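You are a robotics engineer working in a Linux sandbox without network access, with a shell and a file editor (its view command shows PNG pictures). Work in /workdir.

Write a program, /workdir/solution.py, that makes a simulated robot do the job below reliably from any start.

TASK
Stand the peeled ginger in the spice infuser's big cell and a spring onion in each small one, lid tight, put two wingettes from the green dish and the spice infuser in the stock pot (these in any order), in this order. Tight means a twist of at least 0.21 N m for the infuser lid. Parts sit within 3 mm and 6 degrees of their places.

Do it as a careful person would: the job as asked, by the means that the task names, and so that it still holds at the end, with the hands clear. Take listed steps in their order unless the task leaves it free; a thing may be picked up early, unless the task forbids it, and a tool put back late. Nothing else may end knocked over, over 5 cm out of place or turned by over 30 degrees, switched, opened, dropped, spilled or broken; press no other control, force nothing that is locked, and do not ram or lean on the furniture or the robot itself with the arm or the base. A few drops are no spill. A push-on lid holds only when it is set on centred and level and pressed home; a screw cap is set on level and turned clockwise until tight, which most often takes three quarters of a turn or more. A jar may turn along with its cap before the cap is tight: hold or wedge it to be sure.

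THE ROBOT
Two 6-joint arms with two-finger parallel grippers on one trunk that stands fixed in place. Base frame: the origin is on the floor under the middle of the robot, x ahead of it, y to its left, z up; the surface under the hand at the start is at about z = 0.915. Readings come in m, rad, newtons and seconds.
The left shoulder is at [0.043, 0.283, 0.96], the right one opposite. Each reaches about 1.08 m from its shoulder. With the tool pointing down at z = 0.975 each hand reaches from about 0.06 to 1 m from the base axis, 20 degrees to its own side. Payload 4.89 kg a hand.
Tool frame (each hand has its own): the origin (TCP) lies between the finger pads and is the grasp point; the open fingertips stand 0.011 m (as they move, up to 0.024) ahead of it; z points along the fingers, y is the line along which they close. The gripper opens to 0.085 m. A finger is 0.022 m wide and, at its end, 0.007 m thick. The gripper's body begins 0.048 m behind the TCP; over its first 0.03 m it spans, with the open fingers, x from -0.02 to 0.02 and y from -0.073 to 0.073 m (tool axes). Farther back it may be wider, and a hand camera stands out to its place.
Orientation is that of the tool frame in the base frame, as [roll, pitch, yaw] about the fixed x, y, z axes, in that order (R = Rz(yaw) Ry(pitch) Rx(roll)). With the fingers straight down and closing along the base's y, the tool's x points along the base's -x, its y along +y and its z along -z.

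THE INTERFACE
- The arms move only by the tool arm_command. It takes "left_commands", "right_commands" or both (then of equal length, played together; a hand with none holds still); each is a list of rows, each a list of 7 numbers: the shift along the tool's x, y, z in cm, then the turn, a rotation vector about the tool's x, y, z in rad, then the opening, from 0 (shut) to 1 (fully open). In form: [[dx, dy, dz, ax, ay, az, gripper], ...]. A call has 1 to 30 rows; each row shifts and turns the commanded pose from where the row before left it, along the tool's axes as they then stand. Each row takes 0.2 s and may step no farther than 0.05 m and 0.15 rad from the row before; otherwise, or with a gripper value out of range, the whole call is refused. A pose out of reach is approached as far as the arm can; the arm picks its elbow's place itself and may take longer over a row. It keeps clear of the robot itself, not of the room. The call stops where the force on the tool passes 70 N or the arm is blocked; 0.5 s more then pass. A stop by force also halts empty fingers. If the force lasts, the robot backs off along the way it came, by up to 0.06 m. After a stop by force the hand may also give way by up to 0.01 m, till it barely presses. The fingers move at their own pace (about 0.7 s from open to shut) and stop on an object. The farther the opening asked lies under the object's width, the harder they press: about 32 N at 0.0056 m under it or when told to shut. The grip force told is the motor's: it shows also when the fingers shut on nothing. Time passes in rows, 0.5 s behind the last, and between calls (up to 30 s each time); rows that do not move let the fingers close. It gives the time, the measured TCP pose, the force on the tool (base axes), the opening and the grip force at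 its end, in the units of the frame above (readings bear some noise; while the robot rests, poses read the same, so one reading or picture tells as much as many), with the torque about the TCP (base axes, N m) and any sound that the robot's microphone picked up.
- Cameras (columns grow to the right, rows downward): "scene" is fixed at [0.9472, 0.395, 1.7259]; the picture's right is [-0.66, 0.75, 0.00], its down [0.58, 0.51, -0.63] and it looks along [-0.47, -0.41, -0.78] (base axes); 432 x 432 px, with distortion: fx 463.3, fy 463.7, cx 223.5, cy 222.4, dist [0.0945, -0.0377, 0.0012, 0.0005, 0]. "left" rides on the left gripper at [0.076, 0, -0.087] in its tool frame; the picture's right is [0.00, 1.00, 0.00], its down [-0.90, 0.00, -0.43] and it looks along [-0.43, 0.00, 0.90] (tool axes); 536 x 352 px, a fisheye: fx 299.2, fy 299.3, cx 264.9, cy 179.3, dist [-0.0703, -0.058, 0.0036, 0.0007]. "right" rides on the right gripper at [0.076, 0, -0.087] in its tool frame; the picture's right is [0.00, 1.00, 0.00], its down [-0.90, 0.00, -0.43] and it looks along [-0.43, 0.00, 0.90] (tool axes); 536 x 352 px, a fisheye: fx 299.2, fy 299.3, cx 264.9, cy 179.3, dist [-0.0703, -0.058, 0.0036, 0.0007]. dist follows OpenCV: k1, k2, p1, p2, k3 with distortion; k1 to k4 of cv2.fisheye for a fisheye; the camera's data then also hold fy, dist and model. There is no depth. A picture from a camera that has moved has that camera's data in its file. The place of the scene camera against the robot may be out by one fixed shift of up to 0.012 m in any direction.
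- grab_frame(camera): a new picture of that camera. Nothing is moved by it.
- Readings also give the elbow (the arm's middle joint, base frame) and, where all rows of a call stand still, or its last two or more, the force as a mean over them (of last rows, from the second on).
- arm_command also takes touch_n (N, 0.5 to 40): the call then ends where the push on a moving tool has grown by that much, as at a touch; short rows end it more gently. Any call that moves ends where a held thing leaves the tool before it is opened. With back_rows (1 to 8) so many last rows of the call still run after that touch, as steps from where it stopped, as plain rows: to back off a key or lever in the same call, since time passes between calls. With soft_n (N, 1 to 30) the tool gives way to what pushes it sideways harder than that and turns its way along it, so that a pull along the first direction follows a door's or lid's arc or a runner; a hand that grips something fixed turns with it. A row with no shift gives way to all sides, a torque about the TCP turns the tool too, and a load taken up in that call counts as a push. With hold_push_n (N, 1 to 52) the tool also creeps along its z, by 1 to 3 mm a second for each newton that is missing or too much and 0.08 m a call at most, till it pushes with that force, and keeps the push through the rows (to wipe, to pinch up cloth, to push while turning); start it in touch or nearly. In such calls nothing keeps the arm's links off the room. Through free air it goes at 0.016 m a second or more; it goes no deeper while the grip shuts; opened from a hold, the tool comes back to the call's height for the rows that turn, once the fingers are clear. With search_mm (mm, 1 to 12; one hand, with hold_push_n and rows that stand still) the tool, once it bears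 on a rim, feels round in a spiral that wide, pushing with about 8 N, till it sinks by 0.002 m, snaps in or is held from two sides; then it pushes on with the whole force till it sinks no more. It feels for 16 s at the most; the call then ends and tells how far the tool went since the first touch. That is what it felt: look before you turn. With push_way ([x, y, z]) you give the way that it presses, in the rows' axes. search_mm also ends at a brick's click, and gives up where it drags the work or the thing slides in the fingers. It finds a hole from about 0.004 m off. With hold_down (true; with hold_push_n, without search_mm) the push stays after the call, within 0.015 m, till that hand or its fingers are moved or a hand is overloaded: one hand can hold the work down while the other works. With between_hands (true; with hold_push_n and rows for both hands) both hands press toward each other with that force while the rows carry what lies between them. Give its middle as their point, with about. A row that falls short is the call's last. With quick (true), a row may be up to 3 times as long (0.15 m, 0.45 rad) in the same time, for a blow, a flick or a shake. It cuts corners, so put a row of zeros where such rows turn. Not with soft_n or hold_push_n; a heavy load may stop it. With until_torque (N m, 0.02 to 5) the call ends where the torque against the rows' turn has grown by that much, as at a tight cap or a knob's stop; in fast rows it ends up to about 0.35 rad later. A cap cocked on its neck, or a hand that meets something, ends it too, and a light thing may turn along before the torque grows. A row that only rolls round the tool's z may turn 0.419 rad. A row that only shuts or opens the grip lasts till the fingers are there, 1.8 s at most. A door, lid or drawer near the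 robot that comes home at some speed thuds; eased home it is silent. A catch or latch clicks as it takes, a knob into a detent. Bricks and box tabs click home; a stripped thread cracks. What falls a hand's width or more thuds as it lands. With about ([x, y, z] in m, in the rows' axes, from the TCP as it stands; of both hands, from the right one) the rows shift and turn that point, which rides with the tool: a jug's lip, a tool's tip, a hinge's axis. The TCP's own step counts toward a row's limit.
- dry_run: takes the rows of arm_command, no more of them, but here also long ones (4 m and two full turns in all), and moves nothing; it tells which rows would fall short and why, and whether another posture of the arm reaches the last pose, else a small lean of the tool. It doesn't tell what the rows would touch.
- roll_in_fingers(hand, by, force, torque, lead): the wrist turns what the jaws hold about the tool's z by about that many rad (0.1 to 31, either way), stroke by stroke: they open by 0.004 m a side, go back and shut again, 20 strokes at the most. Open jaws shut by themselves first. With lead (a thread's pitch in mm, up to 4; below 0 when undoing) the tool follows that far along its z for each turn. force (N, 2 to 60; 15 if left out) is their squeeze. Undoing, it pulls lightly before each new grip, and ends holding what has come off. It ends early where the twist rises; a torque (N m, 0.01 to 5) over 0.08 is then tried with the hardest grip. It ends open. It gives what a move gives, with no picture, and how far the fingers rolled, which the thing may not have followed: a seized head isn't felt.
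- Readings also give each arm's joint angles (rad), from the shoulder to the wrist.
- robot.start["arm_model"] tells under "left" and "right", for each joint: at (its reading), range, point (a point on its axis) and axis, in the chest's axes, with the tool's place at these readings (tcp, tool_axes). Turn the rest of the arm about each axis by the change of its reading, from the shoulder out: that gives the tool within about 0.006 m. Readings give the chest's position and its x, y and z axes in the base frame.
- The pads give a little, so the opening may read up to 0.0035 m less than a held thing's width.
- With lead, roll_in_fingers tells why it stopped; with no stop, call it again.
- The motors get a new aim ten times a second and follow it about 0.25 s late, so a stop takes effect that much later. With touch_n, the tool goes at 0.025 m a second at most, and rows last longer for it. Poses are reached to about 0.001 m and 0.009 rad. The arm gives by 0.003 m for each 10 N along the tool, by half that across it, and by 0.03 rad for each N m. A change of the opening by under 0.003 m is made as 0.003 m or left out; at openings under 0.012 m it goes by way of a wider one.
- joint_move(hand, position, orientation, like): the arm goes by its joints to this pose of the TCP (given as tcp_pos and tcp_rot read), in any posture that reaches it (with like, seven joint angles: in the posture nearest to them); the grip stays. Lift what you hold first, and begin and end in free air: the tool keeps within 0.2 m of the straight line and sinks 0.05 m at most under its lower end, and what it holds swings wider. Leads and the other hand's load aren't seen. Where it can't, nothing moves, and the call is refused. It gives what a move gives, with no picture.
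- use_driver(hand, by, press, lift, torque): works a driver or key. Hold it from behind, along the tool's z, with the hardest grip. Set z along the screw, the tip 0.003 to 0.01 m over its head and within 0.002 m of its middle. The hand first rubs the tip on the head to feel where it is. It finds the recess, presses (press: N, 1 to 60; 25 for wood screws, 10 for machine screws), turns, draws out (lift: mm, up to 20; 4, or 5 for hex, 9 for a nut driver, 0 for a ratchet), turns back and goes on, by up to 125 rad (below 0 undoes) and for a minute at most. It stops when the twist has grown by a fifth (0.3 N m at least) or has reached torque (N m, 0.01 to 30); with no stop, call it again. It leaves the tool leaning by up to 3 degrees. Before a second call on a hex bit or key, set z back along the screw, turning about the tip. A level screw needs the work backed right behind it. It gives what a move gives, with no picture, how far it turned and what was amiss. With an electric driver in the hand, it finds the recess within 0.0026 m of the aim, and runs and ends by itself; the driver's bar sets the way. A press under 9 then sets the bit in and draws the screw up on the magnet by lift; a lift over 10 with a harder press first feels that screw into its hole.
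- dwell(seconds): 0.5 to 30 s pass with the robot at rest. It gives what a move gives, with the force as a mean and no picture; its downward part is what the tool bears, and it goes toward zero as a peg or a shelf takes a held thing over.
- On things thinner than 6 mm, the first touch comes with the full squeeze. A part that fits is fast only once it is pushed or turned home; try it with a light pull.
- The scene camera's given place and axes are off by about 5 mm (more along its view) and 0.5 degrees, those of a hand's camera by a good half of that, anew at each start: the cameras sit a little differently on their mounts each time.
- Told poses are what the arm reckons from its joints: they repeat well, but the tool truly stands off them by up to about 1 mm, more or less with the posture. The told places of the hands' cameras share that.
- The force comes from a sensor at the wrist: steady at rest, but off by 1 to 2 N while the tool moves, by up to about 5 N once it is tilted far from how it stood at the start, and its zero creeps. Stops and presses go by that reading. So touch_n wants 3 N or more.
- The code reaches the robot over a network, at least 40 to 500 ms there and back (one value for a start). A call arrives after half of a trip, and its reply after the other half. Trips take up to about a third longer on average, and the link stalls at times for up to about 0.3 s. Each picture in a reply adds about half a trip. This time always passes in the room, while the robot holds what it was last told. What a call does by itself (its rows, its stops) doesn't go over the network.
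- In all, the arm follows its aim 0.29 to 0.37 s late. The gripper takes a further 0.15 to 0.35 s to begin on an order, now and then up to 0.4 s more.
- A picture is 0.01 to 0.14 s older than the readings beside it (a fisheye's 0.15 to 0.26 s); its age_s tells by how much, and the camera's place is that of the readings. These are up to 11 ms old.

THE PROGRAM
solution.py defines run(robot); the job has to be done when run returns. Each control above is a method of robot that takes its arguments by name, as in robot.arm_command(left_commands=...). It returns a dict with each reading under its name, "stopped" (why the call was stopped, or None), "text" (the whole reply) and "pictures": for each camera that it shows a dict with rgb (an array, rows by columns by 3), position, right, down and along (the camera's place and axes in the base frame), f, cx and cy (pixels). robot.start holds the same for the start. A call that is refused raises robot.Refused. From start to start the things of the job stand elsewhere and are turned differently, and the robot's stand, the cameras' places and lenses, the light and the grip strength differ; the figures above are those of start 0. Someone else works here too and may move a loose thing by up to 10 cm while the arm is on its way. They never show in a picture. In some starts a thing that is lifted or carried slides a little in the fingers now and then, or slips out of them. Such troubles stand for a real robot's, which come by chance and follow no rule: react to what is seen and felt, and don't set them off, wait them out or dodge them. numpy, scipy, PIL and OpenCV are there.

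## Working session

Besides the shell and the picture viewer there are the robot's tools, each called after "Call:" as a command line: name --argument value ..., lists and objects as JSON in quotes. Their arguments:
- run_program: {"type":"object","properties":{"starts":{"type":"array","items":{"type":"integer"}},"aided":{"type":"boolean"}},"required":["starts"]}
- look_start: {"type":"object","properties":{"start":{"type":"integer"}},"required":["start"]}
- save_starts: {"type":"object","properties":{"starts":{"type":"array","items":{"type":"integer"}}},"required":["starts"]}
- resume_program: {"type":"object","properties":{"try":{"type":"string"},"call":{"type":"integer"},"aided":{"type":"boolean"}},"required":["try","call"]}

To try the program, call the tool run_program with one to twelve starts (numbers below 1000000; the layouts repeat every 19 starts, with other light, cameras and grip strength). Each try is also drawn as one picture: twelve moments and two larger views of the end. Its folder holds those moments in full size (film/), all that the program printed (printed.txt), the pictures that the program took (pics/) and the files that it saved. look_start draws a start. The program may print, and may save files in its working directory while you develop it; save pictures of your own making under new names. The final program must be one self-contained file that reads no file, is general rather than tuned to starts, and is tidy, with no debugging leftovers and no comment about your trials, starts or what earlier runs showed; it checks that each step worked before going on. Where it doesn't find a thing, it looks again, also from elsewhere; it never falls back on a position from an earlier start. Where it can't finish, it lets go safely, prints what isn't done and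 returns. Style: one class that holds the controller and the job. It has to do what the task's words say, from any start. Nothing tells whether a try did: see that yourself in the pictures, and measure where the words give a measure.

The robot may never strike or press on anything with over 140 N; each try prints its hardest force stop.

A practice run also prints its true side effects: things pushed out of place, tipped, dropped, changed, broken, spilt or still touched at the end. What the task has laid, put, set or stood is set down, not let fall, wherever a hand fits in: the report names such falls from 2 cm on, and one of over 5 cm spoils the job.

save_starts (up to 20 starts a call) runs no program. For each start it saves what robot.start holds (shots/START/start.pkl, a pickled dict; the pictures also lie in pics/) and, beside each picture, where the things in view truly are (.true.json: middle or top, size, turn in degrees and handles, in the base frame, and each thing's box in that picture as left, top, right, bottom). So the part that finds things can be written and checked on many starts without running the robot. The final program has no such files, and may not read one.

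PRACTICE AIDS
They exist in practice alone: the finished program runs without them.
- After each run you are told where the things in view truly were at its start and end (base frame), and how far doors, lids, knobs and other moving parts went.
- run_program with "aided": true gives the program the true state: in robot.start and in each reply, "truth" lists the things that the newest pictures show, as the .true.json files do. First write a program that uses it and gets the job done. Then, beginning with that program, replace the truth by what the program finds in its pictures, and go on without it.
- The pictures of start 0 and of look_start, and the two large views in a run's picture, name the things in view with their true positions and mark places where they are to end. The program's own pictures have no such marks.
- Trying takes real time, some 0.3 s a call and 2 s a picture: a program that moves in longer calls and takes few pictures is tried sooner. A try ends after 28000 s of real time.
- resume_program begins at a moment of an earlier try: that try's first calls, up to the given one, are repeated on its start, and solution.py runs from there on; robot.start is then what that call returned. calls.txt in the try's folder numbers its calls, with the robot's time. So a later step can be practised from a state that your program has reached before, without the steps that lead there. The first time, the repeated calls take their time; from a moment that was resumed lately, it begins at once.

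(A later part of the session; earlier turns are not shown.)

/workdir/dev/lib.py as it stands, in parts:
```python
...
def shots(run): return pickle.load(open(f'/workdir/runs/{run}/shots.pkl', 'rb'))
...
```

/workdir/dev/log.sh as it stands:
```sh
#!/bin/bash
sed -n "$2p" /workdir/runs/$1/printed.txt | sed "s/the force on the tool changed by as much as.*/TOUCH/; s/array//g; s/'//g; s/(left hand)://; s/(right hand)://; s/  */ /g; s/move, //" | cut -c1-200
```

```bash
cd /workdir; cat > dev/potpos.py <<'E'
import pickle,sys,glob,numpy as np
for d in sorted(glob.glob('runs/%s*'%sys.argv[1])):
    try: S=pickle.load(open(d+'/shots.pkl','rb'))
    except Exception as e: print(d,e); continue
    last=None; print(d)
    for k,s in enumerate(S):
        for t in s['truth'] or []:
            if t['name']=='stock pot':
                c=np.array(t.get('centre') or t.get('top'))
                if last is None or np.linalg.norm(c-last)>0.002: print('   shot',k,'call',s['n'],s['tag'],c,t.get('yaw')); last=c
E
python3 dev/potpos.py 015
```

```text
runs/015_start19
   shot 2 call 7 calibrate/calibrate/check_cameras [ 0.68  -0.217  1.003] -90.0
   shot 6 call 15 view_pot/check_cameras [ 0.68  -0.217  0.92 ] -90.0
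   shot 6 call 15 view_pot/check_cameras [ 0.68  -0.217  1.003] -90.0
   shot 7 call 18 calibrate/calibrate/check_cameras [ 0.68  -0.217  0.92 ] -90.0
   shot 8 call 20 calibrate/calibrate/check_cameras [ 0.68  -0.217  1.003] -90.0
   shot 9 call 22 calibrate/calibrate/check_cameras [ 0.68  -0.217  0.92 ] -90.0
   shot 9 call 22 calibrate/calibrate/check_cameras [ 0.68  -0.217  1.003] -90.0
   shot 10 call 24 calibrate/calibrate/check_cameras [ 0.68  -0.217  0.92 ] -90.0
   shot 10 call 24 calibrate/calibrate/check_cameras [ 0.68  -0.217  1.003] -90.0
   shot 11 call 26 bring_infuser [ 0.68  -0.217  0.92 ] -90.0
   shot 14 call 38 view_infuser/fill_infuser [ 0.68  -0.217  1.003] -90.0
   shot 15 call 40 pick/fill/fill_infuser [ 0.68  -0.217  0.92 ] -90.0
   shot 16 call 44 fill/fill_infuser [ 0.68  -0.217  1.003] -90.0
   shot 17 call 49 view_infuser/fill_infuser [ 0.68  -0.217  0.92 ] -90.0
   shot 17 call 49 view_infuser/fill_infuser [ 0.68  -0.217  1.003] -90.0
   shot 18 call 51 pick/fill/fill_infuser [ 0.68  -0.217  0.92 ] -90.0
   shot 18 call 51 pick/fill/fill_infuser [ 0.68  -0.217  1.003] -90.0
   shot 19 call 55 fill/fill_infuser [ 0.68  -0.217  0.92 ] -90.0
   shot 19 call 55 fill/fill_infuser [ 0.68  -0.217  1.003] -90.0
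   shot 20 call 60 view_infuser/fill_infuser [ 0.68  -0.217  0.92 ] -90.0
   shot 20 call 60 view_infuser/fill_infuser [ 0.68  -0.217  1.003] -90.0
   shot 21 call 62 pick/fill/fill_infuser [ 0.68  -0.217  0.92 ] -90.0
   shot 21 call 62 pick/fill/fill_infuser [ 0.68  -0.217  1.003] -90.0
   shot 22 call 66 fill/fill_infuser [ 0.68  -0.217  0.92 ] -90.0
   shot 22 call 66 fill/fill_infuser [ 0.68  -0.217  1.003] -90.0
   shot 23 call 71 view_infuser/fill_infuser [ 0.68  -0.217  0.92 ] -90.0
   shot 23 call 71 view_infuser/fill_infuser [ 0.68  -0.217  1.003] -90.0
   shot 24 call 73 pick/fill/fill_infuser [ 0.68  -0.217  0.92 ] -90.0
   shot 25 call 77 fill/fill_infuser [ 0.68  -0.217  1.003] -90.0
   shot 26 call 82 view_infuser/fill_infuser [ 0.68  -0.217  0.92 ] -90.0
   shot 26 call 82 view_infuser/fill_infuser [ 0.68  -0.217  1.003] -90.0
   shot 27 call 84 pick/put_lid_on [ 0.68  -0.217  0.92 ] -90.0
   shot 29 call 104 view_closed/tighten [ 0.68  -0.217  1.003] -90.0
   shot 30 call 111 view_closed/tighten [ 0.68  -0.217  0.92 ] -90.0
   shot 30 call 111 view_closed/tighten [ 0.68  -0.217  1.003] -90.0
   shot 31 call 123 view_pot/stow_infuser [ 0.68  -0.217  0.92 ] -90.0
   shot 31 call 123 view_pot/stow_infuser [ 0.68  -0.217  1.003] -90.0
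   shot 33 call 140 view_pot/stow_infuser [ 0.68  -0.203  0.92 ] -86.0
   shot 33 call 140 view_pot/stow_infuser [ 0.68  -0.203  1.003] -86.0
   shot 38 call 167 view_pot/stow_wingette [ 0.68  -0.203  0.92 ] -86.0
   shot 38 call 167 view_pot/stow_wingette [ 0.68  -0.203  1.003] -86.0
   shot 42 call 192 view_pot/stow_wingette [ 0.68  -0.203  0.92 ] -86.0
   shot 42 call 192 view_pot/stow_wingette [ 0.68  -0.203  1.003] -86.0
runs/015_start20
   shot 0 call 2 survey/<module> [ 0.73  -0.317  1.003] -90.0
   shot 6 call 15 view_pot/check_cameras [ 0.73  -0.317  0.92 ] -90.0
   shot 6 call 15 view_pot/check_cameras [ 0.73  -0.317  1.003] -90.0
   shot 7 call 18 calibrate/calibrate/check_cameras [ 0.73  -0.317  0.92 ] -90.0
   shot 7 call 18 calibrate/calibrate/check_cameras [ 0.73  -0.317  1.003] -90.0
   shot 8 call 20 calibrate/calibrate/check_cameras [ 0.73  -0.317  0.92 ] -90.0
   shot 8 call 20 calibrate/calibrate/check_cameras [ 0.73  -0.317  1.003] -90.0
   shot 9 call 22 calibrate/calibrate/check_cameras [ 0.73  -0.317  0.92 ] -90.0
   shot 9 call 22 calibrate/calibrate/check_cameras [ 0.73  -0.317  1.003] -90.0
   shot 10 call 24 calibrate/calibrate/check_cameras [ 0.73  -0.317  0.92 ] -90.0
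   shot 10 call 24 calibrate/calibrate/check_cameras [ 0.73  -0.317  1.003] -90.0
   shot 11 call 26 bring_infuser [ 0.73  -0.317  0.92 ] -90.0
   shot 12 call 28 seek/bring_infuser [ 0.73  -0.317  1.003] -90.0
   shot 13 call 30 pick/bring_infuser [ 0.73  -0.317  0.92 ] -90.0
   shot 13 call 30 pick/bring_infuser [ 0.73  -0.317  1.003] -90.0
   shot 14 call 38 view_infuser/fill_infuser [ 0.73  -0.317  0.92 ] -90.0
   shot 14 call 38 view_infuser/fill_infuser [ 0.73  -0.317  1.003] -90.0
   shot 15 call 40 pick/fill/fill_infuser [ 0.73  -0.317  0.92 ] -90.0
   shot 16 call 44 fill/fill_infuser [ 0.73  -0.317  1.003] -90.0
   shot 17 call 49 view_infuser/fill_infuser [ 0.73  -0.317  0.92 ] -90.0
   shot 17 call 49 view_infuser/fill_infuser [ 0.73  -0.317  1.003] -90.0
   shot 18 call 51 pick/fill/fill_infuser [ 0.73  -0.317  0.92 ] -90.0
   shot 18 call 51 pick/fill/fill_infuser [ 0.73  -0.317  1.003] -90.0
   shot 19 call 55 fill/fill_infuser [ 0.73  -0.317  0.92 ] -90.0
   shot 19 call 55 fill/fill_infuser [ 0.73  -0.317  1.003] -90.0
   shot 20 call 60 view_infuser/fill_infuser [ 0.73  -0.317  0.92 ] -90.0
   shot 20 call 60 view_infuser/fill_infuser [ 0.73  -0.317  1.003] -90.0
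   shot 21 call 62 pick/fill/fill_infuser [ 0.73  -0.317  0.92 ] -90.0
   shot 21 call 62 pick/fill/fill_infuser [ 0.73  -0.317  1.003] -90.0
   shot 22 call 66 fill/fill_infuser [ 0.73  -0.317  0.92 ] -90.0
   shot 22 call 66 fill/fill_infuser [ 0.73  -0.317  1.003] -90.0
   shot 23 call 71 view_infuser/fill_infuser [ 0.73  -0.317  0.92 ] -90.0
   shot 23 call 71 view_infuser/fill_infuser [ 0.73  -0.317  1.003] -90.0
   shot 24 call 73 pick/fill/fill_infuser [ 0.73  -0.317  0.92 ] -90.0
   shot 25 call 77 fill/fill_infuser [ 0.73  -0.317  1.003] -90.0
   shot 26 call 82 view_infuser/fill_infuser [ 0.73  -0.317  0.92 ] -90.0
   shot 26 call 82 view_infuser/fill_infuser [ 0.73  -0.317  1.003] -90.0
   shot 27 call 84 pick/put_lid_on [ 0.73  -0.317  0.92 ] -90.0
   shot 28 call 88 put_lid_on/<module> [ 0.73  -0.317  1.003] -90.0
   shot 29 call 102 view_closed/tighten [ 0.73  -0.317  0.92 ] -90.0
   shot 29 call 102 view_closed/tighten [ 0.73  -0.317  1.003] -90.0
   shot 30 call 109 view_closed/tighten [ 0.73  -0.317  0.92 ] -90.0
   shot 30 call 109 view_closed/tighten [ 0.73  -0.317  1.003] -90.0
   shot 31 call 121 view_pot/stow_infuser [ 0.73  -0.317  0.92 ] -90.0
   shot 31 call 121 view_pot/stow_infuser [ 0.73  -0.317  1.003] -90.0
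   shot 33 call 141 view_pot/stow_infuser [ 0.735 -0.311  0.92 ] -89.0
   shot 33 call 141 view_pot/stow_infuser [ 0.735 -0.311  1.003] -89.0
   shot 35 call 160 view_pot/stow_infuser [ 0.74  -0.303  0.92 ] -88.0
   shot 35 call 160 view_pot/stow_infuser [ 0.74  -0.303  1.003] -88.0
   shot 40 call 187 view_pot/stow_wingette [ 0.748 -0.301  0.92 ] -88.0
   shot 40 call 187 view_pot/stow_wingette [ 0.748 -0.301  1.003] -88.0
   shot 53 call 230 view_pot/stow_wingette [ 0.748 -0.301  0.92 ] -88.0
   shot 53 call 230 view_pot/stow_wingette [ 0.748 -0.301  1.003] -88.0
runs/015_start22
   shot 2 call 7 calibrate/calibrate/check_cameras [ 0.68  -0.167  1.003] -90.0
   shot 6 call 15 view_pot/check_cameras [ 0.68  -0.167  0.92 ] -90.0
   shot 6 call 15 view_pot/check_cameras [ 0.68  -0.167  1.003] -90.0
   shot 7 call 18 calibrate/calibrate/check_cameras [ 0.68  -0.167  0.92 ] -90.0
   shot 8 call 20 calibrate/calibrate/check_cameras [ 0.68  -0.167  1.003] -90.0
   shot 9 call 22 calibrate/calibrate/check_cameras [ 0.68  -0.167  0.92 ] -90.0
   shot 9 call 22 calibrate/calibrate/check_cameras [ 0.68  -0.167  1.003] -90.0
   shot 10 call 24 calibrate/calibrate/check_cameras [ 0.68  -0.167  0.92 ] -90.0
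   shot 10 call 24 calibrate/calibrate/check_cameras [ 0.68  -0.167  1.003] -90.0
   shot 11 call 26 bring_infuser [ 0.68  -0.167  0.92 ] -90.0
   shot 12 call 28 seek/bring_infuser [ 0.68  -0.167  1.003] -90.0
   shot 13 call 30 pick/bring_infuser [ 0.68  -0.167  0.92 ] -90.0
   shot 13 call 30 pick/bring_infuser [ 0.68  -0.167  1.003] -90.0
   shot 14 call 38 view_infuser/fill_infuser [ 0.68  -0.167  0.92 ] -90.0
   shot 14 call 38 view_infuser/fill_infuser [ 0.68  -0.167  1.003] -90.0
   shot 15 call 40 pick/fill/fill_infuser [ 0.68  -0.167  0.92 ] -90.0
   shot 16 call 44 fill/fill_infuser [ 0.68  -0.167  1.003] -90.0
   shot 17 call 49 view_infuser/fill_infuser [ 0.68  -0.167  0.92 ] -90.0
   shot 17 call 49 view_infuser/fill_infuser [ 0.68  -0.167  1.003] -90.0
   shot 18 call 51 pick/fill/fill_infuser [ 0.68  -0.167  0.92 ] -90.0
   shot 18 call 51 pick/fill/fill_infuser [ 0.68  -0.167  1.003] -90.0
   shot 19 call 60 view_infuser/fill_infuser [ 0.68  -0.167  0.92 ] -90.0
   shot 19 call 60 view_infuser/fill_infuser [ 0.68  -0.167  1.003] -90.0
   shot 20 call 62 pick/fill/fill_infuser [ 0.68  -0.167  0.92 ] -90.0
   shot 20 call 62 pick/fill/fill_infuser [ 0.68  -0.167  1.003] -90.0
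   shot 21 call 66 fill/fill_infuser [ 0.68  -0.167  0.92 ] -90.0
   shot 21 call 66 fill/fill_infuser [ 0.68  -0.167  1.003] -90.0
   shot 22 call 97 view_infuser/fill_infuser [ 0.68  -0.167  0.92 ] -90.0
   shot 22 call 97 view_infuser/fill_infuser [ 0.68  -0.167  1.003] -90.0
   shot 23 call 99 pick/fill/fill_infuser [ 0.68  -0.167  0.92 ] -90.0
   shot 25 call 105 fill/fill_infuser [ 0.68  -0.167  1.003] -90.0
   shot 26 call 136 view_infuser/fill_infuser [ 0.68  -0.167  0.92 ] -90.0
   shot 26 call 136 view_infuser/fill_infuser [ 0.68  -0.167  1.003] -90.0
   shot 27 call 138 pick/fill/fill_infuser [ 0.68  -0.167  0.92 ] -90.0
   shot 28 call 142 fill/fill_infuser [ 0.68  -0.167  1.003] -90.0
   shot 29 call 173 view_infuser/fill_infuser [ 0.68  -0.167  0.92 ] -90.0
   shot 29 call 173 view_infuser/fill_infuser [ 0.68  -0.167  1.003] -90.0
   shot 30 call 175 pick/fill/fill_infuser [ 0.68  -0.167  0.92 ] -90.0
   shot 31 call 179 fill/fill_infuser [ 0.68  -0.167  1.003] -90.0
runs/015_start23
   shot 0 call 2 survey/<module> [ 0.68  -0.267  0.92 ] -90.0
   shot 0 call 2 survey/<module> [ 0.68  -0.267  1.003] -90.0
   shot 1 call 4 survey [ 0.68  -0.267  0.92 ] -90.0
   shot 3 call 9 calibrate/calibrate/check_cameras [ 0.68  -0.267  1.003] -90.0
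   shot 4 call 11 calibrate/calibrate/check_cameras [ 0.68  -0.267  0.92 ] -90.0
   shot 4 call 11 calibrate/calibrate/check_cameras [ 0.68  -0.267  1.003] -90.0
   shot 5 call 13 calibrate/calibrate/check_cameras [ 0.68  -0.267  0.92 ] -90.0
   shot 5 call 13 calibrate/calibrate/check_cameras [ 0.68  -0.267  1.003] -90.0
   shot 6 call 15 view_pot/check_cameras [ 0.68  -0.267  0.92 ] -90.0
   shot 6 call 15 view_pot/check_cameras [ 0.68  -0.267  1.003] -90.0
   shot 7 call 18 calibrate/calibrate/check_cameras [ 0.68  -0.267  0.92 ] -90.0
   shot 7 call 18 calibrate/calibrate/check_cameras [ 0.68  -0.267  1.003] -90.0
   shot 8 call 20 calibrate/calibrate/check_cameras [ 0.68  -0.267  0.92 ] -90.0
   shot 8 call 20 calibrate/calibrate/check_cameras [ 0.68  -0.267  1.003] -90.0
   shot 9 call 22 calibrate/calibrate/check_cameras [ 0.68  -0.267  0.92 ] -90.0
   shot 9 call 22 calibrate/calibrate/check_cameras [ 0.68  -0.267  1.003] -90.0
   shot 10 call 24 calibrate/calibrate/check_cameras [ 0.68  -0.267  0.92 ] -90.0
   shot 10 call 24 calibrate/calibrate/check_cameras [ 0.68  -0.267  1.003] -90.0
   shot 11 call 26 bring_infuser [ 0.68  -0.267  0.92 ] -90.0
   shot 12 call 28 seek/bring_infuser [ 0.68  -0.267  1.003] -90.0
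   shot 13 call 30 pick/bring_infuser [ 0.68  -0.267  0.92 ] -90.0
   shot 13 call 30 pick/bring_infuser [ 0.68  -0.267  1.003] -90.0
   shot 14 call 38 view_infuser/fill_infuser [ 0.68  -0.267  0.92 ] -90.0
   shot 14 call 38 view_infuser/fill_infuser [ 0.68  -0.267  1.003] -90.0
   shot 15 call 40 pick/fill/fill_infuser [ 0.68  -0.267  0.92 ] -90.0
   shot 16 call 44 fill/fill_infuser [ 0.68  -0.267  1.003] -90.0
   shot 17 call 49 view_infuser/fill_infuser [ 0.68  -0.267  0.92 ] -90.0
   shot 17 call 49 view_infuser/fill_infuser [ 0.68  -0.267  1.003] -90.0
   shot 18 call 51 pick/fill/fill_infuser [ 0.68  -0.267  0.92 ] -90.0
   shot 18 call 51 pick/fill/fill_infuser [ 0.68  -0.267  1.003] -90.0
   shot 19 call 55 fill/fill_infuser [ 0.68  -0.267  0.92 ] -90.0
   shot 19 call 55 fill/fill_infuser [ 0.68  -0.267  1.003] -90.0
   shot 20 call 60 view_infuser/fill_infuser [ 0.68  -0.267  0.92 ] -90.0
   shot 20 call 60 view_infuser/fill_infuser [ 0.68  -0.267  1.003] -90.0
   shot 21 call 62 pick/fill/fill_infuser [ 0.68  -0.267  0.92 ] -90.0
   shot 21 call 62 pick/fill/fill_infuser [ 0.68  -0.267  1.003] -90.0
   shot 22 call 66 fill/fill_infuser [ 0.68  -0.267  0.92 ] -90.0
   shot 22 call 66 fill/fill_infuser [ 0.68  -0.267  1.003] -90.0
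   shot 23 call 71 view_infuser/fill_infuser [ 0.68  -0.267  0.92 ] -90.0
   shot 23 call 71 view_infuser/fill_infuser [ 0.68  -0.267  1.003] -90.0
   shot 24 call 73 pick/fill/fill_infuser [ 0.68  -0.267  0.92 ] -90.0
   shot 25 call 77 fill/fill_infuser [ 0.68  -0.267  1.003] -90.0
   shot 26 call 82 view_infuser/fill_infuser [ 0.68  -0.267  0.92 ] -90.0
   shot 26 call 82 view_infuser/fill_infuser [ 0.68  -0.267  1.003] -90.0
   shot 27 call 84 pick/put_lid_on [ 0.68  -0.267  0.92 ] -90.0
   shot 28 call 88 put_lid_on/<module> [ 0.68  -0.267  1.003] -90.0
   shot 29 call 100 view_closed/tighten [ 0.68  -0.267  0.92 ] -90.0
   shot 29 call 100 view_closed/tighten [ 0.68  -0.267  1.003] -90.0
   shot 30 call 107 view_closed/tighten [ 0.68  -0.267  0.92 ] -90.0
   shot 30 call 107 view_closed/tighten [ 0.68  -0.267  1.003] -90.0
   shot 31 call 119 view_pot/stow_infuser [ 0.68  -0.267  0.92 ] -90.0
   shot 31 call 119 view_pot/stow_infuser [ 0.68  -0.267  1.003] -90.0
   shot 32 call 121 pick/stow_infuser [ 0.68  -0.267  0.92 ] -90.0
   shot 32 call 121 pick/stow_infuser [ 0.68  -0.267  1.003] -90.0
   shot 33 call 133 seek/stow_wingette [ 0.684 -0.262  0.92 ] -90.0
   shot 35 call 144 view_pot/stow_wingette [ 0.684 -0.262  1.003] -90.0
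   shot 36 call 146 stow_wingette [ 0.684 -0.262  0.92 ] -90.0
   shot 40 call 159 view_pot/stow_wingette [ 0.684 -0.262  1.003] -90.0
   shot 41 call 161 stow_wingette [ 0.684 -0.262  0.92 ] -90.0
   shot 45 call 169 seek/pick/stow_wingette [ 0.684 -0.262  1.003] -90.0
   shot 46 call 171 seek/pick/stow_wingette [ 0.684 -0.262  0.92 ] -90.0
   shot 51 call 199 view_pot/stow_wingette [ 0.684 -0.262  1.003] -90.0
   shot 52 call 201 stow_wingette [ 0.684 -0.262  0.92 ] -90.0
   shot 56 call 214 view_pot/stow_wingette [ 0.684 -0.262  1.003] -90.0
   shot 57 call 216 stow_wingette [ 0.684 -0.262  0.92 ] -90.0
   shot 59 call 220 seek/pick/stow_wingette [ 0.684 -0.262  1.003] -90.0
   shot 60 call 222 pick/stow_wingette [ 0.684 -0.262  0.92 ] -90.0
   shot 61 call 225 pick/stow_wingette [ 0.684 -0.262  1.003] -90.0
   shot 62 call 227 seek/pick/stow_wingette [ 0.684 -0.262  0.92 ] -90.0
   shot 62 call 227 seek/pick/stow_wingette [ 0.684 -0.262  1.003] -90.0
   shot 63 call 230 pick/stow_wingette [ 0.684 -0.262  0.92 ] -90.0
   shot 66 call 237 pick/stow_wingette [ 0.684 -0.262  1.003] -90.0
   shot 67 call 239 seek/pick/stow_wingette [ 0.684 -0.262  0.92 ] -90.0
   shot 67 call 239 seek/pick/stow_wingette [ 0.684 -0.262  1.003] -90.0
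< truncated lines 214-578 >
...call 18 calibrate/calibrate/check_cameras [ 0.88  -0.117  0.92 ] -90.0
   shot 7 call 18 calibrate/calibrate/check_cameras [ 0.88  -0.117  1.003] -90.0
   shot 8 call 20 calibrate/calibrate/check_cameras [ 0.88  -0.117  0.92 ] -90.0
   shot 8 call 20 calibrate/calibrate/check_cameras [ 0.88  -0.117  1.003] -90.0
   shot 9 call 22 calibrate/calibrate/check_cameras [ 0.88  -0.117  0.92 ] -90.0
   shot 9 call 22 calibrate/calibrate/check_cameras [ 0.88  -0.117  1.003] -90.0
   shot 10 call 24 calibrate/calibrate/check_cameras [ 0.88  -0.117  0.92 ] -90.0
   shot 10 call 24 calibrate/calibrate/check_cameras [ 0.88  -0.117  1.003] -90.0
   shot 11 call 26 bring_infuser [ 0.88  -0.117  0.92 ] -90.0
   shot 12 call 28 seek/bring_infuser [ 0.88  -0.117  1.003] -90.0
   shot 13 call 30 pick/bring_infuser [ 0.88  -0.117  0.92 ] -90.0
   shot 13 call 30 pick/bring_infuser [ 0.88  -0.117  1.003] -90.0
   shot 14 call 38 view_infuser/fill_infuser [ 0.88  -0.117  0.92 ] -90.0
   shot 14 call 38 view_infuser/fill_infuser [ 0.88  -0.117  1.003] -90.0
   shot 15 call 40 pick/fill/fill_infuser [ 0.88  -0.117  0.92 ] -90.0
   shot 16 call 44 fill/fill_infuser [ 0.88  -0.117  1.003] -90.0
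   shot 17 call 49 view_infuser/fill_infuser [ 0.88  -0.117  0.92 ] -90.0
   shot 17 call 49 view_infuser/fill_infuser [ 0.88  -0.117  1.003] -90.0
   shot 18 call 51 pick/fill/fill_infuser [ 0.88  -0.117  0.92 ] -90.0
   shot 18 call 51 pick/fill/fill_infuser [ 0.88  -0.117  1.003] -90.0
   shot 19 call 55 fill/fill_infuser [ 0.88  -0.117  0.92 ] -90.0
   shot 19 call 55 fill/fill_infuser [ 0.88  -0.117  1.003] -90.0
   shot 20 call 60 view_infuser/fill_infuser [ 0.88  -0.117  0.92 ] -90.0
   shot 20 call 60 view_infuser/fill_infuser [ 0.88  -0.117  1.003] -90.0
   shot 21 call 62 pick/fill/fill_infuser [ 0.88  -0.117  0.92 ] -90.0
   shot 21 call 62 pick/fill/fill_infuser [ 0.88  -0.117  1.003] -90.0
   shot 22 call 66 fill/fill_infuser [ 0.88  -0.117  0.92 ] -90.0
   shot 22 call 66 fill/fill_infuser [ 0.88  -0.117  1.003] -90.0
   shot 23 call 71 view_infuser/fill_infuser [ 0.88  -0.117  0.92 ] -90.0
   shot 23 call 71 view_infuser/fill_infuser [ 0.88  -0.117  1.003] -90.0
   shot 24 call 73 pick/fill/fill_infuser [ 0.88  -0.117  0.92 ] -90.0
   shot 25 call 77 fill/fill_infuser [ 0.88  -0.117  1.003] -90.0
   shot 26 call 82 view_infuser/fill_infuser [ 0.88  -0.117  0.92 ] -90.0
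   shot 26 call 82 view_infuser/fill_infuser [ 0.88  -0.117  1.003] -90.0
   shot 27 call 84 pick/put_lid_on [ 0.88  -0.117  0.92 ] -90.0
   shot 28 call 88 put_lid_on/<module> [ 0.88  -0.117  1.003] -90.0
   shot 29 call 100 view_closed/tighten [ 0.88  -0.117  0.92 ] -90.0
   shot 29 call 100 view_closed/tighten [ 0.88  -0.117  1.003] -90.0
   shot 30 call 107 view_closed/tighten [ 0.88  -0.117  0.92 ] -90.0
   shot 30 call 107 view_closed/tighten [ 0.88  -0.117  1.003] -90.0
   shot 31 call 119 view_pot/stow_infuser [ 0.88  -0.117  0.92 ] -90.0
   shot 31 call 119 view_pot/stow_infuser [ 0.88  -0.117  1.003] -90.0
   shot 35 call 144 view_pot/stow_wingette [ 0.887 -0.111  0.92 ] -91.0
   shot 35 call 144 view_pot/stow_wingette [ 0.887 -0.111  1.003] -91.0
   shot 39 call 169 view_pot/stow_wingette [ 0.887 -0.111  0.92 ] -91.0
   shot 39 call 169 view_pot/stow_wingette [ 0.887 -0.111  1.003] -91.0
runs/015_start31
   shot 0 call 2 survey/<module> [ 0.876 -0.205  0.92 ] -90.0
   shot 2 call 7 calibrate/calibrate/check_cameras [ 0.876 -0.205  1.003] -90.0
   shot 3 call 9 calibrate/calibrate/check_cameras [ 0.876 -0.205  0.92 ] -90.0
   shot 3 call 9 calibrate/calibrate/check_cameras [ 0.876 -0.205  1.003] -90.0
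   shot 4 call 11 calibrate/calibrate/check_cameras [ 0.876 -0.205  0.92 ] -90.0
   shot 4 call 11 calibrate/calibrate/check_cameras [ 0.876 -0.205  1.003] -90.0
   shot 5 call 13 calibrate/calibrate/check_cameras [ 0.876 -0.205  0.92 ] -90.0
   shot 5 call 13 calibrate/calibrate/check_cameras [ 0.876 -0.205  1.003] -90.0
   shot 6 call 15 view_pot/check_cameras [ 0.876 -0.205  0.92 ] -90.0
   shot 6 call 15 view_pot/check_cameras [ 0.876 -0.205  1.003] -90.0
   shot 7 call 18 calibrate/calibrate/check_cameras [ 0.876 -0.205  0.92 ] -90.0
   shot 7 call 18 calibrate/calibrate/check_cameras [ 0.876 -0.205  1.003] -90.0
   shot 8 call 20 calibrate/calibrate/check_cameras [ 0.876 -0.205  0.92 ] -90.0
   shot 8 call 20 calibrate/calibrate/check_cameras [ 0.876 -0.205  1.003] -90.0
   shot 9 call 22 calibrate/calibrate/check_cameras [ 0.876 -0.205  0.92 ] -90.0
   shot 9 call 22 calibrate/calibrate/check_cameras [ 0.876 -0.205  1.003] -90.0
   shot 10 call 24 calibrate/calibrate/check_cameras [ 0.876 -0.205  0.92 ] -90.0
   shot 10 call 24 calibrate/calibrate/check_cameras [ 0.876 -0.205  1.003] -90.0
   shot 11 call 26 bring_infuser [ 0.876 -0.205  0.92 ] -90.0
   shot 11 call 26 bring_infuser [ 0.876 -0.205  1.003] -90.0
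   shot 12 call 28 seek/bring_infuser [ 0.876 -0.205  0.92 ] -90.0
   shot 12 call 28 seek/bring_infuser [ 0.876 -0.205  1.003] -90.0
   shot 13 call 30 pick/bring_infuser [ 0.876 -0.205  0.92 ] -90.0
   shot 13 call 30 pick/bring_infuser [ 0.876 -0.205  1.003] -90.0
   shot 14 call 38 view_infuser/fill_infuser [ 0.876 -0.205  0.92 ] -90.0
   shot 14 call 38 view_infuser/fill_infuser [ 0.876 -0.205  1.003] -90.0
   shot 15 call 40 pick/fill/fill_infuser [ 0.876 -0.205  0.92 ] -90.0
   shot 16 call 44 fill/fill_infuser [ 0.876 -0.205  1.003] -90.0
   shot 17 call 49 view_infuser/fill_infuser [ 0.876 -0.205  0.92 ] -90.0
   shot 17 call 49 view_infuser/fill_infuser [ 0.876 -0.205  1.003] -90.0
   shot 18 call 51 pick/fill/fill_infuser [ 0.876 -0.205  0.92 ] -90.0
   shot 18 call 51 pick/fill/fill_infuser [ 0.876 -0.205  1.003] -90.0
   shot 19 call 55 fill/fill_infuser [ 0.876 -0.205  0.92 ] -90.0
   shot 19 call 55 fill/fill_infuser [ 0.876 -0.205  1.003] -90.0
   shot 20 call 60 view_infuser/fill_infuser [ 0.876 -0.205  0.92 ] -90.0
   shot 20 call 60 view_infuser/fill_infuser [ 0.876 -0.205  1.003] -90.0
   shot 21 call 62 pick/fill/fill_infuser [ 0.876 -0.205  0.92 ] -90.0
   shot 21 call 62 pick/fill/fill_infuser [ 0.876 -0.205  1.003] -90.0
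   shot 22 call 66 fill/fill_infuser [ 0.876 -0.205  0.92 ] -90.0
   shot 22 call 66 fill/fill_infuser [ 0.876 -0.205  1.003] -90.0
   shot 23 call 71 view_infuser/fill_infuser [ 0.876 -0.205  0.92 ] -90.0
   shot 23 call 71 view_infuser/fill_infuser [ 0.876 -0.205  1.003] -90.0
   shot 24 call 73 pick/fill/fill_infuser [ 0.876 -0.205  0.92 ] -90.0
   shot 25 call 77 fill/fill_infuser [ 0.876 -0.205  1.003] -90.0
   shot 26 call 82 view_infuser/fill_infuser [ 0.876 -0.205  0.92 ] -90.0
   shot 26 call 82 view_infuser/fill_infuser [ 0.876 -0.205  1.003] -90.0
   shot 27 call 84 pick/put_lid_on [ 0.876 -0.205  0.92 ] -90.0
   shot 28 call 88 put_lid_on/<module> [ 0.876 -0.205  1.003] -90.0
   shot 29 call 100 view_closed/tighten [ 0.876 -0.205  0.92 ] -90.0
   shot 29 call 100 view_closed/tighten [ 0.876 -0.205  1.003] -90.0
   shot 30 call 107 view_closed/tighten [ 0.876 -0.205  0.92 ] -90.0
   shot 30 call 107 view_closed/tighten [ 0.876 -0.205  1.003] -90.0
   shot 31 call 119 view_pot/stow_infuser [ 0.876 -0.205  0.92 ] -90.0
   shot 31 call 119 view_pot/stow_infuser [ 0.876 -0.205  1.003] -90.0
   shot 32 call 121 pick/stow_infuser [ 0.876 -0.205  0.92 ] -90.0
   shot 32 call 121 pick/stow_infuser [ 0.876 -0.205  1.003] -90.0
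   shot 33 call 136 view_pot/stow_infuser [ 0.88 -0.2   0.92] -90.0
   shot 33 call 136 view_pot/stow_infuser [ 0.88  -0.2    1.003] -90.0
   shot 34 call 138 pick/stow_infuser [ 0.88 -0.2   0.92] -90.0
   shot 34 call 138 pick/stow_infuser [ 0.88  -0.2    1.003] -90.0
   shot 35 call 153 view_pot/stow_infuser [ 0.885 -0.194  0.92 ] -90.0
   shot 35 call 153 view_pot/stow_infuser [ 0.885 -0.194  1.003] -90.0
   shot 37 call 174 view_pot/stow_infuser [ 0.889 -0.188  0.92 ] -89.0
   shot 37 call 174 view_pot/stow_infuser [ 0.889 -0.188  1.003] -89.0
   shot 41 call 200 view_pot/stow_wingette [ 0.889 -0.188  0.92 ] -89.0
   shot 41 call 200 view_pot/stow_wingette [ 0.889 -0.188  1.003] -89.0
   shot 45 call 226 view_pot/stow_wingette [ 0.889 -0.188  0.92 ] -89.0
   shot 45 call 226 view_pot/stow_wingette [ 0.889 -0.188  1.003] -89.0
   shot 52 call 250 seek/stow_wingette [ 0.889 -0.188  0.92 ] -89.0
   shot 52 call 250 seek/stow_wingette [ 0.889 -0.188  1.003] -89.0
   shot 54 call 254 seek/stow_wingette [ 0.889 -0.188  0.92 ] -89.0
   shot 54 call 254 seek/stow_wingette [ 0.889 -0.188  1.003] -89.0
   shot 59 call 266 seek/stow_wingette [ 0.889 -0.188  0.92 ] -89.0
   shot 59 call 266 seek/stow_wingette [ 0.889 -0.188  1.003] -89.0
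   shot 61 call 270 seek/stow_wingette [ 0.889 -0.188  0.92 ] -89.0
   shot 61 call 270 seek/stow_wingette [ 0.889 -0.188  1.003] -89.0
   shot 66 call 285 seek/stow_wingette [ 0.889 -0.188  0.92 ] -89.0
   shot 66 call 285 seek/stow_wingette [ 0.889 -0.188  1.003] -89.0
   shot 68 call 289 seek/stow_wingette [ 0.889 -0.188  0.92 ] -89.0
   shot 68 call 289 seek/stow_wingette [ 0.889 -0.188  1.003] -89.0
   shot 73 call 301 seek/stow_wingette [ 0.889 -0.188  0.92 ] -89.0
   shot 73 call 301 seek/stow_wingette [ 0.889 -0.188  1.003] -89.0
   shot 75 call 305 seek/stow_wingette [ 0.889 -0.188  0.92 ] -89.0
   shot 75 call 305 seek/stow_wingette [ 0.889 -0.188  1.003] -89.0
   shot 80 call 320 seek/stow_wingette [ 0.889 -0.188  0.92 ] -89.0
   shot 80 call 320 seek/stow_wingette [ 0.889 -0.188  1.003] -89.0
   shot 82 call 324 seek/stow_wingette [ 0.889 -0.188  0.92 ] -89.0
   shot 82 call 324 seek/stow_wingette [ 0.889 -0.188  1.003] -89.0
   shot 87 call 336 seek/stow_wingette [ 0.889 -0.188  0.92 ] -89.0
   shot 87 call 336 seek/stow_wingette [ 0.889 -0.188  1.003] -89.0
   shot 89 call 340 seek/stow_wingette [ 0.889 -0.188  0.92 ] -89.0
   shot 89 call 340 seek/stow_wingette [ 0.889 -0.188  1.003] -89.0
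   shot 94 call 355 seek/stow_wingette [ 0.889 -0.188  0.92 ] -89.0
   shot 94 call 355 seek/stow_wingette [ 0.889 -0.188  1.003] -89.0
   shot 96 call 359 seek/stow_wingette [ 0.889 -0.188  0.92 ] -89.0
   shot 96 call 359 seek/stow_wingette [ 0.889 -0.188  1.003] -89.0
   shot 101 call 371 seek/stow_wingette [ 0.889 -0.188  0.92 ] -89.0
   shot 101 call 371 seek/stow_wingette [ 0.889 -0.188  1.003] -89.0
   shot 103 call 375 seek/stow_wingette [ 0.889 -0.188  0.92 ] -89.0
   shot 103 call 375 seek/stow_wingette [ 0.889 -0.188  1.003] -89.0
   shot 108 call 390 seek/stow_wingette [ 0.889 -0.188  0.92 ] -89.0
   shot 108 call 390 seek/stow_wingette [ 0.889 -0.188  1.003] -89.0
   shot 110 call 394 seek/stow_wingette [ 0.889 -0.188  0.92 ] -89.0
   shot 110 call 394 seek/stow_wingette [ 0.889 -0.188  1.003] -89.0
   shot 115 call 406 seek/stow_wingette [ 0.889 -0.188  0.92 ] -89.0
   shot 115 call 406 seek/stow_wingette [ 0.889 -0.188  1.003] -89.0
   shot 117 call 410 seek/stow_wingette [ 0.889 -0.188  0.92 ] -89.0
   shot 117 call 410 seek/stow_wingette [ 0.889 -0.188  1.003] -89.0
runs/015_start34
   shot 0 call 2 survey/<module> [ 0.68  -0.217  0.92 ] -90.0
   shot 2 call 7 calibrate/calibrate/check_cameras [ 0.68  -0.217  1.003] -90.0
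   shot 3 call 9 calibrate/calibrate/check_cameras [ 0.68  -0.217  0.92 ] -90.0
   shot 3 call 9 calibrate/calibrate/check_cameras [ 0.68  -0.217  1.003] -90.0
   shot 4 call 11 calibrate/calibrate/check_cameras [ 0.68  -0.217  0.92 ] -90.0
   shot 4 call 11 calibrate/calibrate/check_cameras [ 0.68  -0.217  1.003] -90.0
   shot 5 call 13 calibrate/calibrate/check_cameras [ 0.68  -0.217  0.92 ] -90.0
   shot 5 call 13 calibrate/calibrate/check_cameras [ 0.68  -0.217  1.003] -90.0
   shot 6 call 15 view_pot/check_cameras [ 0.68  -0.217  0.92 ] -90.0
   shot 6 call 15 view_pot/check_cameras [ 0.68  -0.217  1.003] -90.0
   shot 7 call 18 calibrate/calibrate/check_cameras [ 0.68  -0.217  0.92 ] -90.0
   shot 8 call 20 calibrate/calibrate/check_cameras [ 0.68  -0.217  1.003] -90.0
   shot 9 call 22 calibrate/calibrate/check_cameras [ 0.68  -0.217  0.92 ] -90.0
   shot 9 call 22 calibrate/calibrate/check_cameras [ 0.68  -0.217  1.003] -90.0
   shot 10 call 24 calibrate/calibrate/check_cameras [ 0.68  -0.217  0.92 ] -90.0
   shot 10 call 24 calibrate/calibrate/check_cameras [ 0.68  -0.217  1.003] -90.0
   shot 11 call 26 bring_infuser [ 0.68  -0.217  0.92 ] -90.0
   shot 12 call 28 seek/bring_infuser [ 0.68  -0.217  1.003] -90.0
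   shot 13 call 30 pick/bring_infuser [ 0.68  -0.217  0.92 ] -90.0
   shot 13 call 30 pick/bring_infuser [ 0.68  -0.217  1.003] -90.0
   shot 14 call 38 view_infuser/fill_infuser [ 0.68  -0.217  0.92 ] -90.0
   shot 14 call 38 view_infuser/fill_infuser [ 0.68  -0.217  1.003] -90.0
   shot 15 call 40 pick/fill/fill_infuser [ 0.68  -0.217  0.92 ] -90.0
   shot 16 call 44 fill/fill_infuser [ 0.68  -0.217  1.003] -90.0
   shot 17 call 49 view_infuser/fill_infuser [ 0.68  -0.217  0.92 ] -90.0
   shot 17 call 49 view_infuser/fill_infuser [ 0.68  -0.217  1.003] -90.0
   shot 18 call 51 pick/fill/fill_infuser [ 0.68  -0.217  0.92 ] -90.0
   shot 18 call 51 pick/fill/fill_infuser [ 0.68  -0.217  1.003] -90.0
   shot 19 call 55 fill/fill_infuser [ 0.68  -0.217  0.92 ] -90.0
   shot 19 call 55 fill/fill_infuser [ 0.68  -0.217  1.003] -90.0
   shot 20 call 60 view_infuser/fill_infuser [ 0.68  -0.217  0.92 ] -90.0
   shot 20 call 60 view_infuser/fill_infuser [ 0.68  -0.217  1.003] -90.0
   shot 21 call 62 pick/fill/fill_infuser [ 0.68  -0.217  0.92 ] -90.0
   shot 21 call 62 pick/fill/fill_infuser [ 0.68  -0.217  1.003] -90.0
   shot 22 call 66 fill/fill_infuser [ 0.68  -0.217  0.92 ] -90.0
   shot 22 call 66 fill/fill_infuser [ 0.68  -0.217  1.003] -90.0
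   shot 23 call 71 view_infuser/fill_infuser [ 0.68  -0.217  0.92 ] -90.0
   shot 23 call 71 view_infuser/fill_infuser [ 0.68  -0.217  1.003] -90.0
   shot 24 call 73 pick/fill/fill_infuser [ 0.68  -0.217  0.92 ] -90.0
   shot 25 call 77 fill/fill_infuser [ 0.68  -0.217  1.003] -90.0
   shot 26 call 82 view_infuser/fill_infuser [ 0.68  -0.217  0.92 ] -90.0
   shot 26 call 82 view_infuser/fill_infuser [ 0.68  -0.217  1.003] -90.0
   shot 27 call 84 pick/put_lid_on [ 0.68  -0.217  0.92 ] -90.0
   shot 30 call 108 view_closed/tighten [ 0.68  -0.217  1.003] -90.0
   shot 31 call 115 view_closed/tighten [ 0.68  -0.217  0.92 ] -90.0
   shot 31 call 115 view_closed/tighten [ 0.68  -0.217  1.003] -90.0
   shot 32 call 127 view_pot/stow_infuser [ 0.68  -0.217  0.92 ] -90.0
   shot 32 call 127 view_pot/stow_infuser [ 0.68  -0.217  1.003] -90.0
   shot 33 call 129 pick/stow_infuser [ 0.68  -0.217  0.92 ] -90.0
   shot 33 call 129 pick/stow_infuser [ 0.68  -0.217  1.003] -90.0
   shot 34 call 140 seek/stow_wingette [ 0.68  -0.217  0.92 ] -90.0
   shot 36 call 151 view_pot/stow_wingette [ 0.68  -0.217  1.003] -90.0
   shot 37 call 153 stow_wingette [ 0.68  -0.217  0.92 ] -90.0
   shot 40 call 175 view_pot/stow_wingette [ 0.68  -0.217  1.003] -90.0
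   shot 41 call 177 stow_wingette [ 0.68  -0.217  0.92 ] -90.0
```

```bash
cd /workdir; sed -i "s/c=np.array(t.get('centre') or t.get('top'))/c=np.array(t.get('centre') or t.get('top'))[:2]/" dev/potpos.py; python3 dev/potpos.py 015_start2[4578] | head -40; bash dev/log.sh 015_start27 97,152 | head -60
```

```text
runs/015_start24
   shot 3 call 9 calibrate/calibrate/check_cameras [ 0.721 -0.253] -90.0
   shot 39 call 169 view_pot/stow_infuser [ 0.718 -0.263] -88.0
runs/015_start25
   shot 0 call 2 survey/<module> [ 0.83  -0.217] -90.0
runs/015_start27
   shot 1 call 4 survey [ 0.78  -0.267] -90.0
   shot 45 call 156 view_pot/stow_infuser [ 0.784 -0.262] -90.0
   shot 47 call 174 view_pot/stow_infuser [ 0.757 -0.201] -72.0
   shot 51 call 196 view_pot/stow_infuser [ 0.757 -0.205] -71.0
runs/015_start28
   shot 0 call 2 survey/<module> [ 0.874 -0.212] -88.0
   shot 33 call 139 view_pot/stow_infuser [ 0.809 -0.14 ] -82.0
[136 317s] STEP stow_infuser
[138 320s] choose stow_infuser right (([ 0.835 , -0.2083, 1.0128]), (-2.0943951023931957, ([0.05 , 0.0866])), cost, 2.3, gap, 0.0062) 0.0s
[138 320s] choose plan_grasp right (([ 0.467 , -0.0038, 1.0078]), (-1.5707963267948968, ([0. , 0.1])), cost, 0.62, gap, 0.2258) 0.0s
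[140 326s] spot closed infuser (([ 0.4668, -0.001 ]), yaw, 0, tilt, 0.0, {}, err [ 0.8 -0. ] true z 0.945 yaw -33.0 tilt 0)
[140 326s] choose plan_grasp right (([ 0.4668, -0.0034, 1.0078]), (-1.5707963267948968, ([0. , 0.1])), cost, 0.6, gap, 0.2259) 0.0s
[141 332s] right [lower] 21 {touch_n: 4} off [ 0.7 -0.2 -1. ] z 1.0068 F [0.0, -0.4, 0.7] Mz 0.01 w 0.0464 0.0 
[142 334s] right [set_fingers] 1 {} off [ 0.4 -0.2 -0.8] z 1.0068 F [0.0, -0.5, 0.4] Mz 0.0 w 0.0216 26.8 
[145 348s] right [lower_into_pot] 27 {touch_n: 5} off [-1.5 0.2 4. ] z 1.0768 F [-2.7, -2.1, -2.8] Mz 0.01 w 0.0216 26.4 row 27 TOUCH
[146 355s] right [stow_infuser, attempt] 28 {hold_push_n: 5} off [ 2.5 4.7 -47.9] z 1.0289 F [-0.5, 0.3, -0.5] Mz 0.01 w 0.0216 27.0 
Trying again: the infuser does not come down to the floor of the pot.
[147 356s] left [set_fingers] 1 {} off [-2. -0.5 0.2] z 1.1603 F [-0.1, 0.7, -1.2] Mz 0.02 w 0.0853 0.2 
[148 357s] left [rise] 1 {} off [-1.6 -0.4 0.2] z 1.1603 F [-0.5, 1.0, -1.1] Mz 0.02 w 0.0853 0.1 
[149 359s] choose set_down right (([ 0.4661, -0.0022, 1.0068]), (-1.9634954084936214, ([0.0383, 0.0924])), cost, 0.02, gap, 0.2276) 0.0s
[152 371s] right [lower] 15 {touch_n: 3} off [-0.6 -0.6 6.1] z 1.0069 F [-0.7, 0.4, 0.2] Mz 0.01 w 0.0216 27.2 row 14 TOUCH
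[153 372s] right [set_fingers] 1 {} off [-0.5 -0.5 0.1] z 1.007 F [-1.0, -0.1, 0.1] Mz 0.0 w 0.0371 0.2 
[156 378s] choose stow_infuser right (([ 0.836 , -0.201 , 1.0131]), (-2.3561944901923457, ([0.1414, 0.1414])), cost, 1.63, gap, 0.0061) 0.0s
[156 378s] choose plan_grasp right (([ 0.4652, -0.0044, 1.0081]), (-1.9634954084936214, ([0.0765, 0.1848])), cost, 1.22, gap, 0.2045) 0.0s
[158 385s] spot closed infuser (([0.4678, 0.001 ]), yaw, 0, tilt, 0.0, {}, err [0.8 1. ] true z 0.945 yaw -55.0 tilt 0)
[158 385s] choose plan_grasp right (([ 0.4666, -0.0036, 1.0081]), (-1.832595714594046, ([0.0518, 0.1932])), cost, 1.22, gap, 0.2047) 0.0s
[159 390s] right [lower] 21 {touch_n: 4} off [-0.2 -0.1 -0.1] z 1.008 F [-0.2, 0.4, -0.7] Mz 0.02 w 0.0461 0.1 
[160 392s] right [set_fingers] 1 {} off [-0.2 -0.1 -0.1] z 1.008 F [-0.4, 0.2, -0.1] Mz 0.02 w 0.0216 26.7 
[163 407s] right [lower_into_pot] 27 {touch_n: 5} off [-0.8 -0.3 2.3] z 1.0754 F [-1.0, -2.5, -2.2] Mz -0.01 w 0.0216 26.4 row 27 TOUCH
[164 413s] right [stow_infuser, attempt] 28 {hold_push_n: 5} off [ 5.5 5.6 -42.5] z 1.0329 F [-2.6, -3.6, -0.2] Mz 0.0 w 0.0216 26.7 
Trying again: the infuser does not come down to the floor of the pot.
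[165 414s] left [set_fingers] 1 {} off [-1.4 -0.4 0.3] z 1.1604 F [-0.3, 1.0, -0.7] Mz 0.03 w 0.0853 0.0 
[166 415s] left [rise] 1 {} off [-1.1 -0.3 0.2] z 1.1604 F [-0.3, 1.0, -0.8] Mz 0.03 w 0.0853 0.0 
[167 417s] choose set_down right (([ 0.4641, -0.0038, 1.008 ]), (-2.2252947962927703, ([0.1218, 0.1587])), cost, 0.02, gap, 0.2072) 0.0s
[170 429s] right [lower] 15 {touch_n: 3} off [ 0.1 0.6 10.4] z 1.0124 F [-0.4, 0.0, -0.7] Mz 0.01 w 0.0216 26.8 row 11 TOUCH
[171 430s] right [set_fingers] 1 {} off [-0. 0.5 0. ] z 1.0124 F [0.0, 0.5, -0.6] Mz 0.01 w 0.0371 0.1 
[176 437s] choose stow_infuser right (([ 0.7499, -0.2807, 1.0128]), (-1.832595714594046, ([-0.0259, -0.0966])), cost, 8.57, gap, 0.0095) 0.0s
[176 437s] choose plan_grasp right (([0.4684, 0.0019, 1.0078]), (-2.2252947962927703, ([-0.0609, -0.0793])), cost, 0.65, gap, 0.1676) 0.0s
[178 444s] spot closed infuser (([ 0.4658, -0.0117]), yaw, 0, tilt, 0.0, {}, err [-0.2 0.3] true z 0.945 yaw -75.0 tilt 0)
[178 444s] choose plan_grasp right (([ 0.467 , -0.0097, 1.0078]), (-2.094395102393196, ([-0.05 , -0.0866])), cost, 0.62, gap, 0.1631) 0.0s
[180 445s] spot closed infuser (([ 0.4663, -0.0118]), yaw, 0, tilt, 0.0, {}, err [0.3 0.2] true z 0.945 yaw -75.0 tilt 0)
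[180 445s] choose plan_grasp right (([ 0.4675, -0.0097, 1.0078]), (-2.094395102393196, ([-0.05 , -0.0866])), cost, 0.6, gap, 0.1627) 0.0s
[181 451s] right [lower] 21 {touch_n: 4} off [0.9 0.2 0.2] z 1.008 F [-0.1, -0.9, -0.5] Mz 0.02 w 0.0464 0.0 
[182 453s] right [set_fingers] 1 {} off [0.7 0.2 0.1] z 1.008 F [0.0, -0.1, -0.5] Mz 0.03 w 0.0216 26.3 
[184 466s] right [lower_into_pot] 26 {touch_n: 5} off [-1.3 2. -0.1] z 1.0727 F [-1.3, 3.0, -0.9] Mz 0.03 w 0.0216 27.0 
[185 472s] right [lower] 35 {touch_n: 4} off [ 0. 1.9 25.8] z 1.0336 F [-0.4, 2.6, -2.2] Mz 0.02 w 0.0216 26.9 row 25 TOUCH
[186 478s] right [stow_infuser, attempt] 28 {hold_push_n: 5} off [-0.5 -1.2 -6.3] z 1.0273 F [-0.8, -0.9, 4.1] Mz 0.02 w 0.0216 27.1 
Trying again: the infuser does not come down to the floor of the pot.
[187 479s] left [set_fingers] 1 {} off [-0.9 -0.2 0.1] z 1.1603 F [0.2, 0.4, -0.9] Mz 0.02 w 0.0853 0.0 
[188 480s] left [rise] 1 {} off [-0.7 -0.1 0. ] z 1.1603 F [0.0, 0.6, -0.8] Mz 0.02 w 0.0853 0.0 
[189 482s] choose set_down right (([0.4673, 0.0024, 1.008 ]), (-1.7016960206944718, ([-0.0131, -0.0991])), cost, 0.02, gap, 0.1792) 0.0s
[192 495s] right [lower] 15 {touch_n: 3} off [ 0. -0.6 6.5] z 1.0085 F [-0.1, 0.4, -0.1] Mz 0.01 w 0.0216 26.9 row 14 TOUCH
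[193 496s] right [set_fingers] 1 {} off [-0.1 -0.4 0. ] z 1.0085 F [-0.5, -0.2, -0.8] Mz 0.02 w 0.0371 0.0 
[196 501s] choose stow_infuser right (([ 0.7886, -0.1367, 1.0131]), (-2.0943951023931957, ([0.1 , 0.1732])), cost, 4.35, gap, 0.0098) 0.0s
[196 501s] choose plan_grasp right (([ 0.4676, -0.0047, 1.0081]), (-1.4398966328953218, ([-0.0261, 0.1983])), cost, 1.22, gap, 0.1542) 0.0s
[198 508s] spot closed infuser (([ 0.4681, -0.0005]), yaw, 0, tilt, 0.0, {}, err [1.1 0.5] true z 0.945 yaw -53.0 tilt 0)
[198 508s] choose plan_grasp right (([ 0.4693, -0.005 , 1.0081]), (-1.3089969389957476, ([-0.0518, 0.1932])), cost, 1.22, gap, 0.1569) 0.0s
[199 513s] right [lower] 20 {touch_n: 4} off [-0.5 -0.7 -0.2] z 1.0079 F [-0.1, 0.2, -0.3] Mz 0.02 w 0.0461 0.1 
[200 515s] right [set_fingers] 1 {} off [-0.5 -0.5 -0.1] z 1.008 F [-0.3, -0.2, -0.4] Mz 0.02 w 0.0216 26.6 
[202 528s] right [lower_into_pot] 27 {touch_n: 5} off [-1.1 0.5 1.1] z 1.0742 F [-1.0, 0.2, -1.2] Mz -0.02 w 0.0216 27.2 
[204 537s] right [lower] 36 {touch_n: 4} off [-0.3 0.1 5.1] z 1.0132 F [0.1, 0.5, 0.3] Mz 0.03 w 0.0216 27.0 row 6 TOUCH
[205 538s] right [set_fingers] 1 {} off [-0.3 0.1 0. ] z 1.0132 F [0.3, 0.1, -0.6] Mz 0.02 w 0.0331 0.1 
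[206 543s] STEP stow_wingette
```

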